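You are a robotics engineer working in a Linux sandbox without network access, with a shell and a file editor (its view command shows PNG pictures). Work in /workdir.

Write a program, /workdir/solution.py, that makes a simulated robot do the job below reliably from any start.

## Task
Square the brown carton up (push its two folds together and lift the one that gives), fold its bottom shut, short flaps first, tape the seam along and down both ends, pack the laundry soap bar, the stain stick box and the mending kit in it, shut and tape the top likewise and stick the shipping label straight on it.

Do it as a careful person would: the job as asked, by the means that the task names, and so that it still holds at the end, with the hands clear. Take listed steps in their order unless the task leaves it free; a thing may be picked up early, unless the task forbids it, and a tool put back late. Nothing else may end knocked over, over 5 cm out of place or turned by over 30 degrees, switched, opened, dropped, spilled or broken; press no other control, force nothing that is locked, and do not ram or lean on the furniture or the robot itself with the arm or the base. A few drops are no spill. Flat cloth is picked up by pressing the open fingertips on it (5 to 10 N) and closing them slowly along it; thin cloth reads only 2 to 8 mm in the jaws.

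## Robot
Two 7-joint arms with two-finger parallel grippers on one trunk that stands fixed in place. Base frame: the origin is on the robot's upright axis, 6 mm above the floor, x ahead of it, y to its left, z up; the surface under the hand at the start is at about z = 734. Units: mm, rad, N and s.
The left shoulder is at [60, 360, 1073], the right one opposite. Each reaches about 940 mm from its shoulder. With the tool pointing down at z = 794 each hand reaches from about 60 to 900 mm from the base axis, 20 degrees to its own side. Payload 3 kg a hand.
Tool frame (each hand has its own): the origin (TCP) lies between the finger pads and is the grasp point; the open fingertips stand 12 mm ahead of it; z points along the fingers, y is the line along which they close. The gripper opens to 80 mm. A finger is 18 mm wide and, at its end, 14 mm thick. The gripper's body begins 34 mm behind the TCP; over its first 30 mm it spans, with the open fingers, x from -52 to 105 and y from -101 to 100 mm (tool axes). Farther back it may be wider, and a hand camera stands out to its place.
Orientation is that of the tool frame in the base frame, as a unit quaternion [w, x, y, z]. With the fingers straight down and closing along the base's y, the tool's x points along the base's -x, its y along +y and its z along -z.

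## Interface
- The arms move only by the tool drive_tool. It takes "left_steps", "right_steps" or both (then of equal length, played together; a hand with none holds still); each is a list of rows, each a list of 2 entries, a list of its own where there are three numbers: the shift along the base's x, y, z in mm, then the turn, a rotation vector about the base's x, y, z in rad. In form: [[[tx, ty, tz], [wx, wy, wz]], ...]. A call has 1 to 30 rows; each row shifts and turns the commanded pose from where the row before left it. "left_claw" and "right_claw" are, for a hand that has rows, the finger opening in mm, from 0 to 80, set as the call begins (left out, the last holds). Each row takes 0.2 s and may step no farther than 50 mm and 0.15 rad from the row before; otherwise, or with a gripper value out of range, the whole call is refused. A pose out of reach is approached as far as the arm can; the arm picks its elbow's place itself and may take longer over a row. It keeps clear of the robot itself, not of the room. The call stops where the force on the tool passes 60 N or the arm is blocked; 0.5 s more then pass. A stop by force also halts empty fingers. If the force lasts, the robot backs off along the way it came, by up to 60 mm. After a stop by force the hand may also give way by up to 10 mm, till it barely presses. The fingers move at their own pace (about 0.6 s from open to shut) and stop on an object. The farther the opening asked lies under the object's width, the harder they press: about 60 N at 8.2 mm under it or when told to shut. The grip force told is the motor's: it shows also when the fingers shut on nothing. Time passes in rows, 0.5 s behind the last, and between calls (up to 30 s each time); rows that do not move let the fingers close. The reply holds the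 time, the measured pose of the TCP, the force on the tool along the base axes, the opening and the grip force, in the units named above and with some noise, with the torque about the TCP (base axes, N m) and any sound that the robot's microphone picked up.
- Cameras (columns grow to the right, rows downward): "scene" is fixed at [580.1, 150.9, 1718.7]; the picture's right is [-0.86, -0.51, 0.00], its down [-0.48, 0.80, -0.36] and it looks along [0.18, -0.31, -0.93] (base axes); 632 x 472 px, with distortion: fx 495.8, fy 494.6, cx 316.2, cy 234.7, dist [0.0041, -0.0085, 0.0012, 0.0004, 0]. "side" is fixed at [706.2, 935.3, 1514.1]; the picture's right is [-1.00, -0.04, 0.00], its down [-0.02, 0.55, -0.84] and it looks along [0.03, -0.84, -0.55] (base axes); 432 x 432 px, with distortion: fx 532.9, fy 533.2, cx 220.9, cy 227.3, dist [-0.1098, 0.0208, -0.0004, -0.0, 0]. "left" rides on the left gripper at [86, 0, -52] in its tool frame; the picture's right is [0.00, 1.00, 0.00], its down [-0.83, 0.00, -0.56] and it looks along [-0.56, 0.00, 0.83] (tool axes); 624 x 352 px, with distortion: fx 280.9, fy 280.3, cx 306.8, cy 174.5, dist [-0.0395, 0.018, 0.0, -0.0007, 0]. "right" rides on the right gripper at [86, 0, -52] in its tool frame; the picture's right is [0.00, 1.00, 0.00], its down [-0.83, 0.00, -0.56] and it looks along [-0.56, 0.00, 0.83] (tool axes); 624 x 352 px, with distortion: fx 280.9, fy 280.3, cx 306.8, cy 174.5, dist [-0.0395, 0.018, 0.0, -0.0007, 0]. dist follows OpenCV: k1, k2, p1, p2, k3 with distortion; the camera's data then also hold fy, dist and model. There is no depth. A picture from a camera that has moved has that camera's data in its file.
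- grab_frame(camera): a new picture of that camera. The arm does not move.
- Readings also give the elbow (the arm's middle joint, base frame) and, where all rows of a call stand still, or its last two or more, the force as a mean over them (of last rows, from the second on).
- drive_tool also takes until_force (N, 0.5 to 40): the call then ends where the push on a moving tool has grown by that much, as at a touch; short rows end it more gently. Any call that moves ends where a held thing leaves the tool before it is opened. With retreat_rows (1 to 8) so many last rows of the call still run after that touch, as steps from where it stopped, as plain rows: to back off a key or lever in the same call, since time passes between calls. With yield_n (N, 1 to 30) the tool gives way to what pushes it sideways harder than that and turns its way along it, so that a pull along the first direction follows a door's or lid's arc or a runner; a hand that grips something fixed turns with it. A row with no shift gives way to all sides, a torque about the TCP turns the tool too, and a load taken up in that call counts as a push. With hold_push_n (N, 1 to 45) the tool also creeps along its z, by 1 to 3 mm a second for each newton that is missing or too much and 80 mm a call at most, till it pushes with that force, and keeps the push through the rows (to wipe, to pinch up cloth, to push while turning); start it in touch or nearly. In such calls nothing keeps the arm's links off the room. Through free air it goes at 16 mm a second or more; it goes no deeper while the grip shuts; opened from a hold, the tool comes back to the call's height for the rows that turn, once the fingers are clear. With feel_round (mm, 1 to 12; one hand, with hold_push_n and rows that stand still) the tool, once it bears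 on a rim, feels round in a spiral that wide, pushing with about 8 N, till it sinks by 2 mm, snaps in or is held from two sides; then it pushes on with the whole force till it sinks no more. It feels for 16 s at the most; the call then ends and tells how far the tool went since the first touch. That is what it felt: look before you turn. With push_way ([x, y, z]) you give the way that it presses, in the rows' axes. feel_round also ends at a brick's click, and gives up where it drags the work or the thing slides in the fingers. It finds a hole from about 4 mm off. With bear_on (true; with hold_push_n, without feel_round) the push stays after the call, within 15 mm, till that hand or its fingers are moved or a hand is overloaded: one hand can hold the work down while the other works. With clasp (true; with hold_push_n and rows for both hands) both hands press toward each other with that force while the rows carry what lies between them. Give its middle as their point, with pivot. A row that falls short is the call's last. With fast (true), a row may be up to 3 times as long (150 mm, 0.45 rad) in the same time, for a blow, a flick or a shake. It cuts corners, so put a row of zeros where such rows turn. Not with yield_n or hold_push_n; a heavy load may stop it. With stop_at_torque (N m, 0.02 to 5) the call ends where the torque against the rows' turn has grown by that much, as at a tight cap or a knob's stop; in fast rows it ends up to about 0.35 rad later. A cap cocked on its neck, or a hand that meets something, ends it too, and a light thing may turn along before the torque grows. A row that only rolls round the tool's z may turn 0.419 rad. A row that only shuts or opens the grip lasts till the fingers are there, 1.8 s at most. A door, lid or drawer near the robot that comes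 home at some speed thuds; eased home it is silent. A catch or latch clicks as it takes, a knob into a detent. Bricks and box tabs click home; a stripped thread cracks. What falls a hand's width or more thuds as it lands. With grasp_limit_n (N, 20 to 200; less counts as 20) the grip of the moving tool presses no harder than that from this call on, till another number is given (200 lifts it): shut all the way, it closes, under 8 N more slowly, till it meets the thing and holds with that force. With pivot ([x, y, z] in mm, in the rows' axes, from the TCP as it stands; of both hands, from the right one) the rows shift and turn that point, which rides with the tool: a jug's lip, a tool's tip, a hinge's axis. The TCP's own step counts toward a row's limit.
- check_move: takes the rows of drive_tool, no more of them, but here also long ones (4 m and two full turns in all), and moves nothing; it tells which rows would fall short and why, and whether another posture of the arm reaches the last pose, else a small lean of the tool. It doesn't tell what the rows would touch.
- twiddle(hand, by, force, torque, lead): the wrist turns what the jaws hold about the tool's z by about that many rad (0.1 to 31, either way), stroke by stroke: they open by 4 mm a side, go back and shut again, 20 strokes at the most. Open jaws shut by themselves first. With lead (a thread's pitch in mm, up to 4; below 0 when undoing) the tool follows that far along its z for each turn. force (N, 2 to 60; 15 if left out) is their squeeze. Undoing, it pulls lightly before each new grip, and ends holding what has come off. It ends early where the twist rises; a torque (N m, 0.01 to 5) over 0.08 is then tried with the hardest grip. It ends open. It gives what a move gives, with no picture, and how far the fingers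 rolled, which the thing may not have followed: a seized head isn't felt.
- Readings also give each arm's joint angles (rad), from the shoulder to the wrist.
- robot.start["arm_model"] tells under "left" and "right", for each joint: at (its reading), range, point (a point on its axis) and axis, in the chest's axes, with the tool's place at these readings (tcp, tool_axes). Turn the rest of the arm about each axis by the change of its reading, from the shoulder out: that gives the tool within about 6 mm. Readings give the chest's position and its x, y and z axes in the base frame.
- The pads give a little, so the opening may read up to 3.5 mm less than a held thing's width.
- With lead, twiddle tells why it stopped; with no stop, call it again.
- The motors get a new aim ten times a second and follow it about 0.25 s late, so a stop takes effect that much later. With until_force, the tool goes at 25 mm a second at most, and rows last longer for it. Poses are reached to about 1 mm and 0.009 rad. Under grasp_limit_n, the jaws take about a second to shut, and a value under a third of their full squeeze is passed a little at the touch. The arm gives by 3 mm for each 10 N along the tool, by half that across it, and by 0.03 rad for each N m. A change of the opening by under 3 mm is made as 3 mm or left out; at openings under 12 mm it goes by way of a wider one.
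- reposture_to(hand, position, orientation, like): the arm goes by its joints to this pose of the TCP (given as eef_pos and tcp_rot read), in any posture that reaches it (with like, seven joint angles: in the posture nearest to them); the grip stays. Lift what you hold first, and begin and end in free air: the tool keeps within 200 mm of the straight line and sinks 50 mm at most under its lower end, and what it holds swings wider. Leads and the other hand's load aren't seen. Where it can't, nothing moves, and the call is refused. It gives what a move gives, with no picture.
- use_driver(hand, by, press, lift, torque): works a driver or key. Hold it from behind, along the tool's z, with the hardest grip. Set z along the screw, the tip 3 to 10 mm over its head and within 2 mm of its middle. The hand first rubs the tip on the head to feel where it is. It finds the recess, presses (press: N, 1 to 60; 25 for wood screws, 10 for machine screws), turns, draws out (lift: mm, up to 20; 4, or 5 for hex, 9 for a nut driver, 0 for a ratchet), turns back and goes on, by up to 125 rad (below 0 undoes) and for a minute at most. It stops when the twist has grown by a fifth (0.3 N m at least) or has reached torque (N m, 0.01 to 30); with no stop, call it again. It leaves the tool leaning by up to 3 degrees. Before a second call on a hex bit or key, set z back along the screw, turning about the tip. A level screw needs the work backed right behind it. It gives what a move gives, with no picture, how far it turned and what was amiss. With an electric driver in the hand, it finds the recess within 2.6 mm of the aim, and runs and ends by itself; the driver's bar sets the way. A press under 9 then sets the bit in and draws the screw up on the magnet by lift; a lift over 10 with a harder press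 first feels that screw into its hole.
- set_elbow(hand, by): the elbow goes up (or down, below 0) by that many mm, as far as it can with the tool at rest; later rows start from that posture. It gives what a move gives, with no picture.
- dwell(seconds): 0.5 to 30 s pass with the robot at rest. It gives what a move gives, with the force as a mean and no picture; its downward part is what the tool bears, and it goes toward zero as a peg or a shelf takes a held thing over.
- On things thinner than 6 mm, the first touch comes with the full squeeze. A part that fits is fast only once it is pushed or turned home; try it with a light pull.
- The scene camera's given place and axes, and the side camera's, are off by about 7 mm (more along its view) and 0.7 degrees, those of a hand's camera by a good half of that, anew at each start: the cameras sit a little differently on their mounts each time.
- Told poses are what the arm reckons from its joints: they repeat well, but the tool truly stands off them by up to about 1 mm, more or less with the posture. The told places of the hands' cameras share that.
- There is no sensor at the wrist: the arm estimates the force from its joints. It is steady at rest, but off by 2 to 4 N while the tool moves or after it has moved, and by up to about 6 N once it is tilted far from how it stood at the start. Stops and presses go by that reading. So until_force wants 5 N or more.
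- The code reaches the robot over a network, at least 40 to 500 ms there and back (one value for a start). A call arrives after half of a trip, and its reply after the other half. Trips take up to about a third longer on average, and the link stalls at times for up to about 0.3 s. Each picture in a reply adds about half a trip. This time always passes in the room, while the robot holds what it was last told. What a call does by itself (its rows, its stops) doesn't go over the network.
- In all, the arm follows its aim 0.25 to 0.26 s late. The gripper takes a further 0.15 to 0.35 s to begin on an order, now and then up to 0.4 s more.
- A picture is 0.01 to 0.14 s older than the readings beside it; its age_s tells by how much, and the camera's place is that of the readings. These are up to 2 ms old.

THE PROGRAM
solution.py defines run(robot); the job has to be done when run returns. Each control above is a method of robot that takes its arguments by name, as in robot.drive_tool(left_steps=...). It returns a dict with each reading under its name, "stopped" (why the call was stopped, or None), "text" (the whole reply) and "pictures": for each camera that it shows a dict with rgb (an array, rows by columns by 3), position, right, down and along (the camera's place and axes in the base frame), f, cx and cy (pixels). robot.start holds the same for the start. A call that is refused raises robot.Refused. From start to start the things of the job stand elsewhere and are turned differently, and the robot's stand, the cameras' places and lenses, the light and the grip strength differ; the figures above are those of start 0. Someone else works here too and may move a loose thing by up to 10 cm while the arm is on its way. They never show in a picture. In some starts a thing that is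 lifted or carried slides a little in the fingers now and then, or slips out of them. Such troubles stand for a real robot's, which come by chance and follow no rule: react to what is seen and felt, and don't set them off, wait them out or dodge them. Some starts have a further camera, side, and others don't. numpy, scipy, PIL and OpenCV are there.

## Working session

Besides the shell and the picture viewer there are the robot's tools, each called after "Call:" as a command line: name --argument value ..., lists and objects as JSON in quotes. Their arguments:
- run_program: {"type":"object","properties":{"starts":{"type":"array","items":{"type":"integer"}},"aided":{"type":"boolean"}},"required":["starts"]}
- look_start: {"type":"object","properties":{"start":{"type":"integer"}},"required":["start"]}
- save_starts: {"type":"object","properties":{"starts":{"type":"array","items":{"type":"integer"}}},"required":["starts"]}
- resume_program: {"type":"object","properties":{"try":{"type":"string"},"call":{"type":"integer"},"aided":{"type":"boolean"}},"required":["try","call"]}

Start 0 reads:
time: 0.0
left_eef_pos: [485.2, 206.8, 1007.7]
left_tcp_rot: [-0.001, 0.001, 1.0, 0.0]
left_force: [0.0, 0.0, 0.0]
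left_moment: [0.0, 0.0, 0.0]
left_finger_gap: 80.0
left_grasp_force: 0.0
left_joint angles: [0.223, -0.204, 0.12, 2.473, 0.033, 0.873, 0.319]
left_elbow: [73.0, 346.8, 1399.0]
right_eef_pos: [518.4, -213.5, 1070.6]
right_tcp_rot: [0.0, 0.0, 1.0, 0.0]
right_force: [0.0, 0.0, 0.0]
right_moment: [0.0, 0.0, 0.0]
right_finger_gap: 80.0
right_grasp_force: 0.1
right_joint angles: [0.192, -0.195, 0.113, 2.292, 0.026, 1.045, 0.29]
right_elbow: [77.1, -347.1, 1399.1]
chest position: [0.0, -0.1, 1073.1]
chest axes: [[1.0, 0.0, 0.0], [0.0, 1.0, 0.0], [0.0, 0.0, 1.0]]
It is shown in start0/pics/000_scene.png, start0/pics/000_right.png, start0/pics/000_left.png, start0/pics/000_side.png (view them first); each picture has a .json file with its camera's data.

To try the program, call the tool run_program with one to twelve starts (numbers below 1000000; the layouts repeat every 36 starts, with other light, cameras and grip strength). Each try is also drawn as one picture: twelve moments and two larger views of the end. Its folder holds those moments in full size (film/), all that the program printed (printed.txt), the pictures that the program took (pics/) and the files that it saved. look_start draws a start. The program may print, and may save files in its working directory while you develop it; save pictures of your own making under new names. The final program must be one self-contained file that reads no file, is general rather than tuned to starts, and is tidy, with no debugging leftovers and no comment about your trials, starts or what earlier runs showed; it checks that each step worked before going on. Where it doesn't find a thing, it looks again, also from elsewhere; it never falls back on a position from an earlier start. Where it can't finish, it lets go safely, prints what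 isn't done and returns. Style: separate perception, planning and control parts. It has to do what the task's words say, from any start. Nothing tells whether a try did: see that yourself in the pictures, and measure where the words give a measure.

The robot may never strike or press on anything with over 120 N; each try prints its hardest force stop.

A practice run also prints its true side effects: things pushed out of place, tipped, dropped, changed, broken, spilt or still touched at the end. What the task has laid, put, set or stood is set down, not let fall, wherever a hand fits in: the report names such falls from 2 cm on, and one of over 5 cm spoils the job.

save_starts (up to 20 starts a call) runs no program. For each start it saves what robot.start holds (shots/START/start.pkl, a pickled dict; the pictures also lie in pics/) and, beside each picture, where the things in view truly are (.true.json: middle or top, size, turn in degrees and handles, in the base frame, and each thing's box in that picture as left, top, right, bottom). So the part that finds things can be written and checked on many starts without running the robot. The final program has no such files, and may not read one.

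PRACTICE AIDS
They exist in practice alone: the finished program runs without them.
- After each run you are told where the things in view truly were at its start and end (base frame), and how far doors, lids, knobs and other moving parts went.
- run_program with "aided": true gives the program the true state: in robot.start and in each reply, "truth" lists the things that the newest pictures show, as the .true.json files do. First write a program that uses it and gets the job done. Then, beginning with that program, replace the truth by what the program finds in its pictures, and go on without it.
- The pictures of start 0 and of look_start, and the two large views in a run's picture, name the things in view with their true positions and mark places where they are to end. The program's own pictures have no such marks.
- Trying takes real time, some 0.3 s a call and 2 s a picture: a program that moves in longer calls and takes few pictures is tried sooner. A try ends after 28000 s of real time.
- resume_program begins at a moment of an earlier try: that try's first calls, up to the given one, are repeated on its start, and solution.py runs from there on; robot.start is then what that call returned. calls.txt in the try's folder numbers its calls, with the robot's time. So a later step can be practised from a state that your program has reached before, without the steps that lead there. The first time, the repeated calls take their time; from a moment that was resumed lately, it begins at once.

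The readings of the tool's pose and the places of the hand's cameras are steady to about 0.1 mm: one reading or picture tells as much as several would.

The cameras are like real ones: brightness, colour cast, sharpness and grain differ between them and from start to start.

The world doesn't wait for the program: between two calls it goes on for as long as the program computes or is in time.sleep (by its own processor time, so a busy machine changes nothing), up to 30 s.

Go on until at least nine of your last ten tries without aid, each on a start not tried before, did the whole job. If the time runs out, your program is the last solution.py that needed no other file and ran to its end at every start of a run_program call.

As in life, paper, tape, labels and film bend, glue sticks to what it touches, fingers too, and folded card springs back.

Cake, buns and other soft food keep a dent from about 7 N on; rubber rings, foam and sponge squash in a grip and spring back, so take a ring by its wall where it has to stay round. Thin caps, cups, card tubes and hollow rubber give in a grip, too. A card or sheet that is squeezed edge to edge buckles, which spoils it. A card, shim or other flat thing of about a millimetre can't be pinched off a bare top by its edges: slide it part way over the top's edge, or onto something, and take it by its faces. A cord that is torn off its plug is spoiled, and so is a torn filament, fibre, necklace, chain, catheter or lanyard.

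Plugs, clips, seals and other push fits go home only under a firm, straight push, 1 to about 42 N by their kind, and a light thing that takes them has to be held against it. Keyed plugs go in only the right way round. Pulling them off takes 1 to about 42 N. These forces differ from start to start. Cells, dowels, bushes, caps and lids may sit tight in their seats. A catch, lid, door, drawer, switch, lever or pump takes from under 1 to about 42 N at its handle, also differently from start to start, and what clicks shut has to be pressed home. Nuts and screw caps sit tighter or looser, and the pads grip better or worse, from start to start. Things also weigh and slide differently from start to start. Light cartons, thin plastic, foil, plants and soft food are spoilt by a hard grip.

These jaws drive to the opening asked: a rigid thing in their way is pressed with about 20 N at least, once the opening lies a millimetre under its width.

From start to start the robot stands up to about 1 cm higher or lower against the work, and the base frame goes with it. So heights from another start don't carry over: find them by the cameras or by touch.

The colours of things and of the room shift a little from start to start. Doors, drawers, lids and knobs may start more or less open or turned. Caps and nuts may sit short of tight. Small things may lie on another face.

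```bash
cd /workdir; ls -laR . | head -60; nproc; free -g; python3 -V
```

```text
.:
total 16
drwxr-xr-x  4 agent agent 4096 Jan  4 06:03 .
drwxr-xr-x 22 root  root  4096 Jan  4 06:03 ..
drwxr-xr-x  2 agent agent 4096 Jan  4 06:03 pics
drwxr-xr-x  3 agent agent 4096 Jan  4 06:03 start0

./pics:
total 8
drwxr-xr-x 2 agent agent 4096 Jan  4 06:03 .
drwxr-xr-x 4 agent agent 4096 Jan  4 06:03 ..

./start0:
total 12
drwxr-xr-x 3 agent agent 4096 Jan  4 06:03 .
drwxr-xr-x 4 agent agent 4096 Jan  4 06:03 ..
drwxr-xr-x 2 agent agent 4096 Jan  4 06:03 pics

./start0/pics:
total 1316
drwxr-xr-x 2 agent agent   4096 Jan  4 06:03 .
drwxr-xr-x 3 agent agent   4096 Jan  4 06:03 ..
-rw-r--r-- 1 agent agent    269 Jan  1  1970 000_left.json
-rw-r--r-- 1 agent agent 300421 Jan  1  1970 000_left.png
-rw-r--r-- 1 agent agent    269 Jan  1  1970 000_right.json
-rw-r--r-- 1 agent agent 303095 Jan  1  1970 000_right.png
-rw-r--r-- 1 agent agent    273 Jan  1  1970 000_scene.json
-rw-r--r-- 1 agent agent 432139 Jan  1  1970 000_scene.png
-rw-r--r-- 1 agent agent    273 Jan  1  1970 000_side.json
-rw-r--r-- 1 agent agent 280655 Jan  1  1970 000_side.png
2
               total        used        free      shared  buff/cache   available
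Mem:               3           0           3           0           0           3
Swap:              0           0           0
Python 3.13.15
```

View /workdir/start0/pics/000_scene.png

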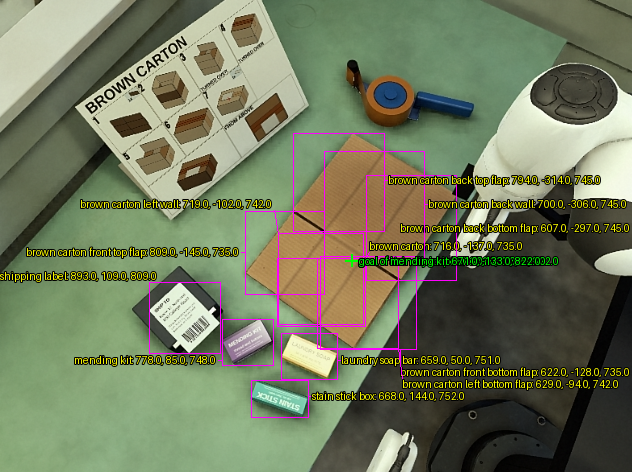

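View /workdir/start0/pics/000_right.png

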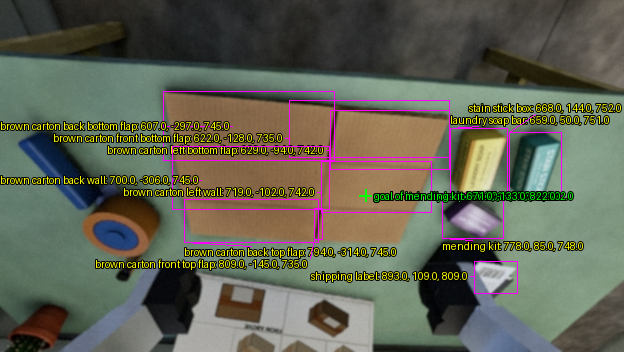

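View /workdir/start0/pics/000_left.png

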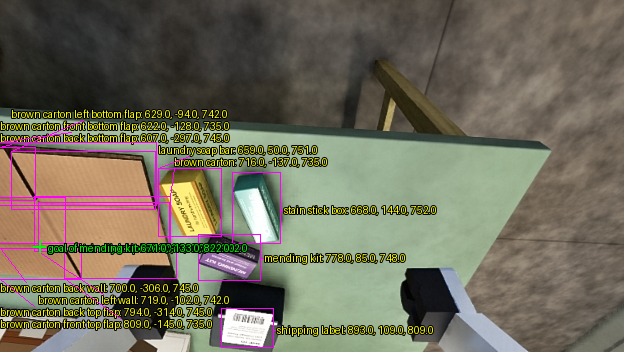

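View /workdir/start0/pics/000_side.png

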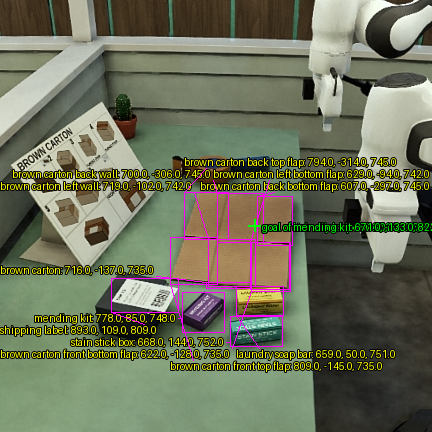

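Call:
save_starts --starts '[0,1,2,3,4,5,6,7,8,9,10,11,12,13,14,15,16,17,18,19]'

```text
shots/0: start.pkl, pics/000_scene.true.json, pics/000_right.true.json, pics/000_left.true.json, pics/000_side.true.json
shots/1: start.pkl, pics/000_scene.true.json, pics/000_right.true.json, pics/000_left.true.json, pics/000_side.true.json
shots/2: start.pkl, pics/000_scene.true.json, pics/000_right.true.json, pics/000_left.true.json, pics/000_side.true.json
shots/3: start.pkl, pics/000_scene.true.json, pics/000_right.true.json, pics/000_left.true.json, pics/000_side.true.json
shots/4: start.pkl, pics/000_scene.true.json, pics/000_right.true.json, pics/000_left.true.json, pics/000_side.true.json
shots/5: start.pkl, pics/000_scene.true.json, pics/000_right.true.json, pics/000_left.true.json, pics/000_side.true.json
shots/6: start.pkl, pics/000_scene.true.json, pics/000_right.true.json, pics/000_left.true.json, pics/000_side.true.json
shots/7: start.pkl, pics/000_scene.true.json, pics/000_right.true.json, pics/000_left.true.json, pics/000_side.true.json
shots/8: start.pkl, pics/000_scene.true.json, pics/000_right.true.json, pics/000_left.true.json, pics/000_side.true.json
shots/9: start.pkl, pics/000_scene.true.json, pics/000_right.true.json, pics/000_left.true.json, pics/000_side.true.json
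shots/10: start.pkl, pics/000_scene.true.json, pics/000_right.true.json, pics/000_left.true.json, pics/000_side.true.json
shots/11: start.pkl, pics/000_scene.true.json, pics/000_right.true.json, pics/000_left.true.json, pics/000_side.true.json
shots/12: start.pkl, pics/000_scene.true.json, pics/000_right.true.json, pics/000_left.true.json, pics/000_side.true.json
shots/13: start.pkl, pics/000_scene.true.json, pics/000_right.true.json, pics/000_left.true.json, pics/000_side.true.json
shots/14: start.pkl, pics/000_scene.true.json, pics/000_right.true.json, pics/000_left.true.json, pics/000_side.true.json
shots/15: start.pkl, pics/000_scene.true.json, pics/000_right.true.json, pics/000_left.true.json, pics/000_side.true.json
shots/16: start.pkl, pics/000_scene.true.json, pics/000_right.true.json, pics/000_left.true.json, pics/000_side.true.json
shots/17: start.pkl, pics/000_scene.true.json, pics/000_right.true.json, pics/000_left.true.json, pics/000_side.true.json
shots/18: start.pkl, pics/000_scene.true.json, pics/000_right.true.json, pics/000_left.true.json, pics/000_side.true.json
shots/19: start.pkl, pics/000_scene.true.json, pics/000_right.true.json, pics/000_left.true.json, pics/000_side.true.json
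```

```bash
cd /workdir; ls -R shots | head -40; cat start0/pics/*.json; pip list 2>/dev/null
```

```text
shots:
0
1
10
11
12
13
14
15
16
17
18
19
2
3
4
5
6
7
8
9

shots/0:
pics
start.pkl

shots/0/pics:
000_left.json
000_left.png
000_left.true.json
000_right.json
000_right.png
000_right.true.json
000_scene.json
000_scene.png
000_scene.true.json
000_side.json
000_side.png
000_side.true.json

{"position": [398.4, 205.8, 1060.5], "right": [0.0009, 1.0, -0.0017], "down": [0.8277, 0.0002, 0.5611], "along": [0.5611, -0.0019, -0.8277], "f": 280.9, "cx": 306.8, "cy": 174.5, "fy": 280.3, "dist": [-0.0395, 0.018, 0.0, -0.0007, 0], "model": "radial", "age_s": 0.039}{"position": [431.6, -211.9, 1122.6], "right": [-0.0003, 1.0, -0.0014], "down": [0.8268, 0.001, 0.5626], "along": [0.5626, -0.001, -0.8268], "f": 280.9, "cx": 306.8, "cy": 174.5, "fy": 280.3, "dist": [-0.0395, 0.018, 0.0, -0.0007, 0], "model": "radial", "age_s": 0.031}{"position": [580.1, 150.9, 1718.7], "right": [-0.86, -0.5102, 0.0], "down": [-0.4769, 0.8039, -0.3553], "along": [0.1813, -0.3055, -0.9348], "f": 495.8, "cx": 316.2, "cy": 234.7, "fy": 494.6, "dist": [0.0041, -0.0085, 0.0012, 0.0004, 0], "model": "radial", "age_s": 0.086}{"position": [706.2, 935.3, 1514.1], "right": [-0.9992, -0.0409, 0.0], "down": [-0.0224, 0.5468, -0.837], "along": [0.0342, -0.8363, -0.5473], "f": 532.9, "cx": 220.9, "cy": 227.3, "fy": 533.2, "dist": [-0.1098, 0.0208, -0.0004, -0.0, 0], "model": "radial", "age_s": 0.088}
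```

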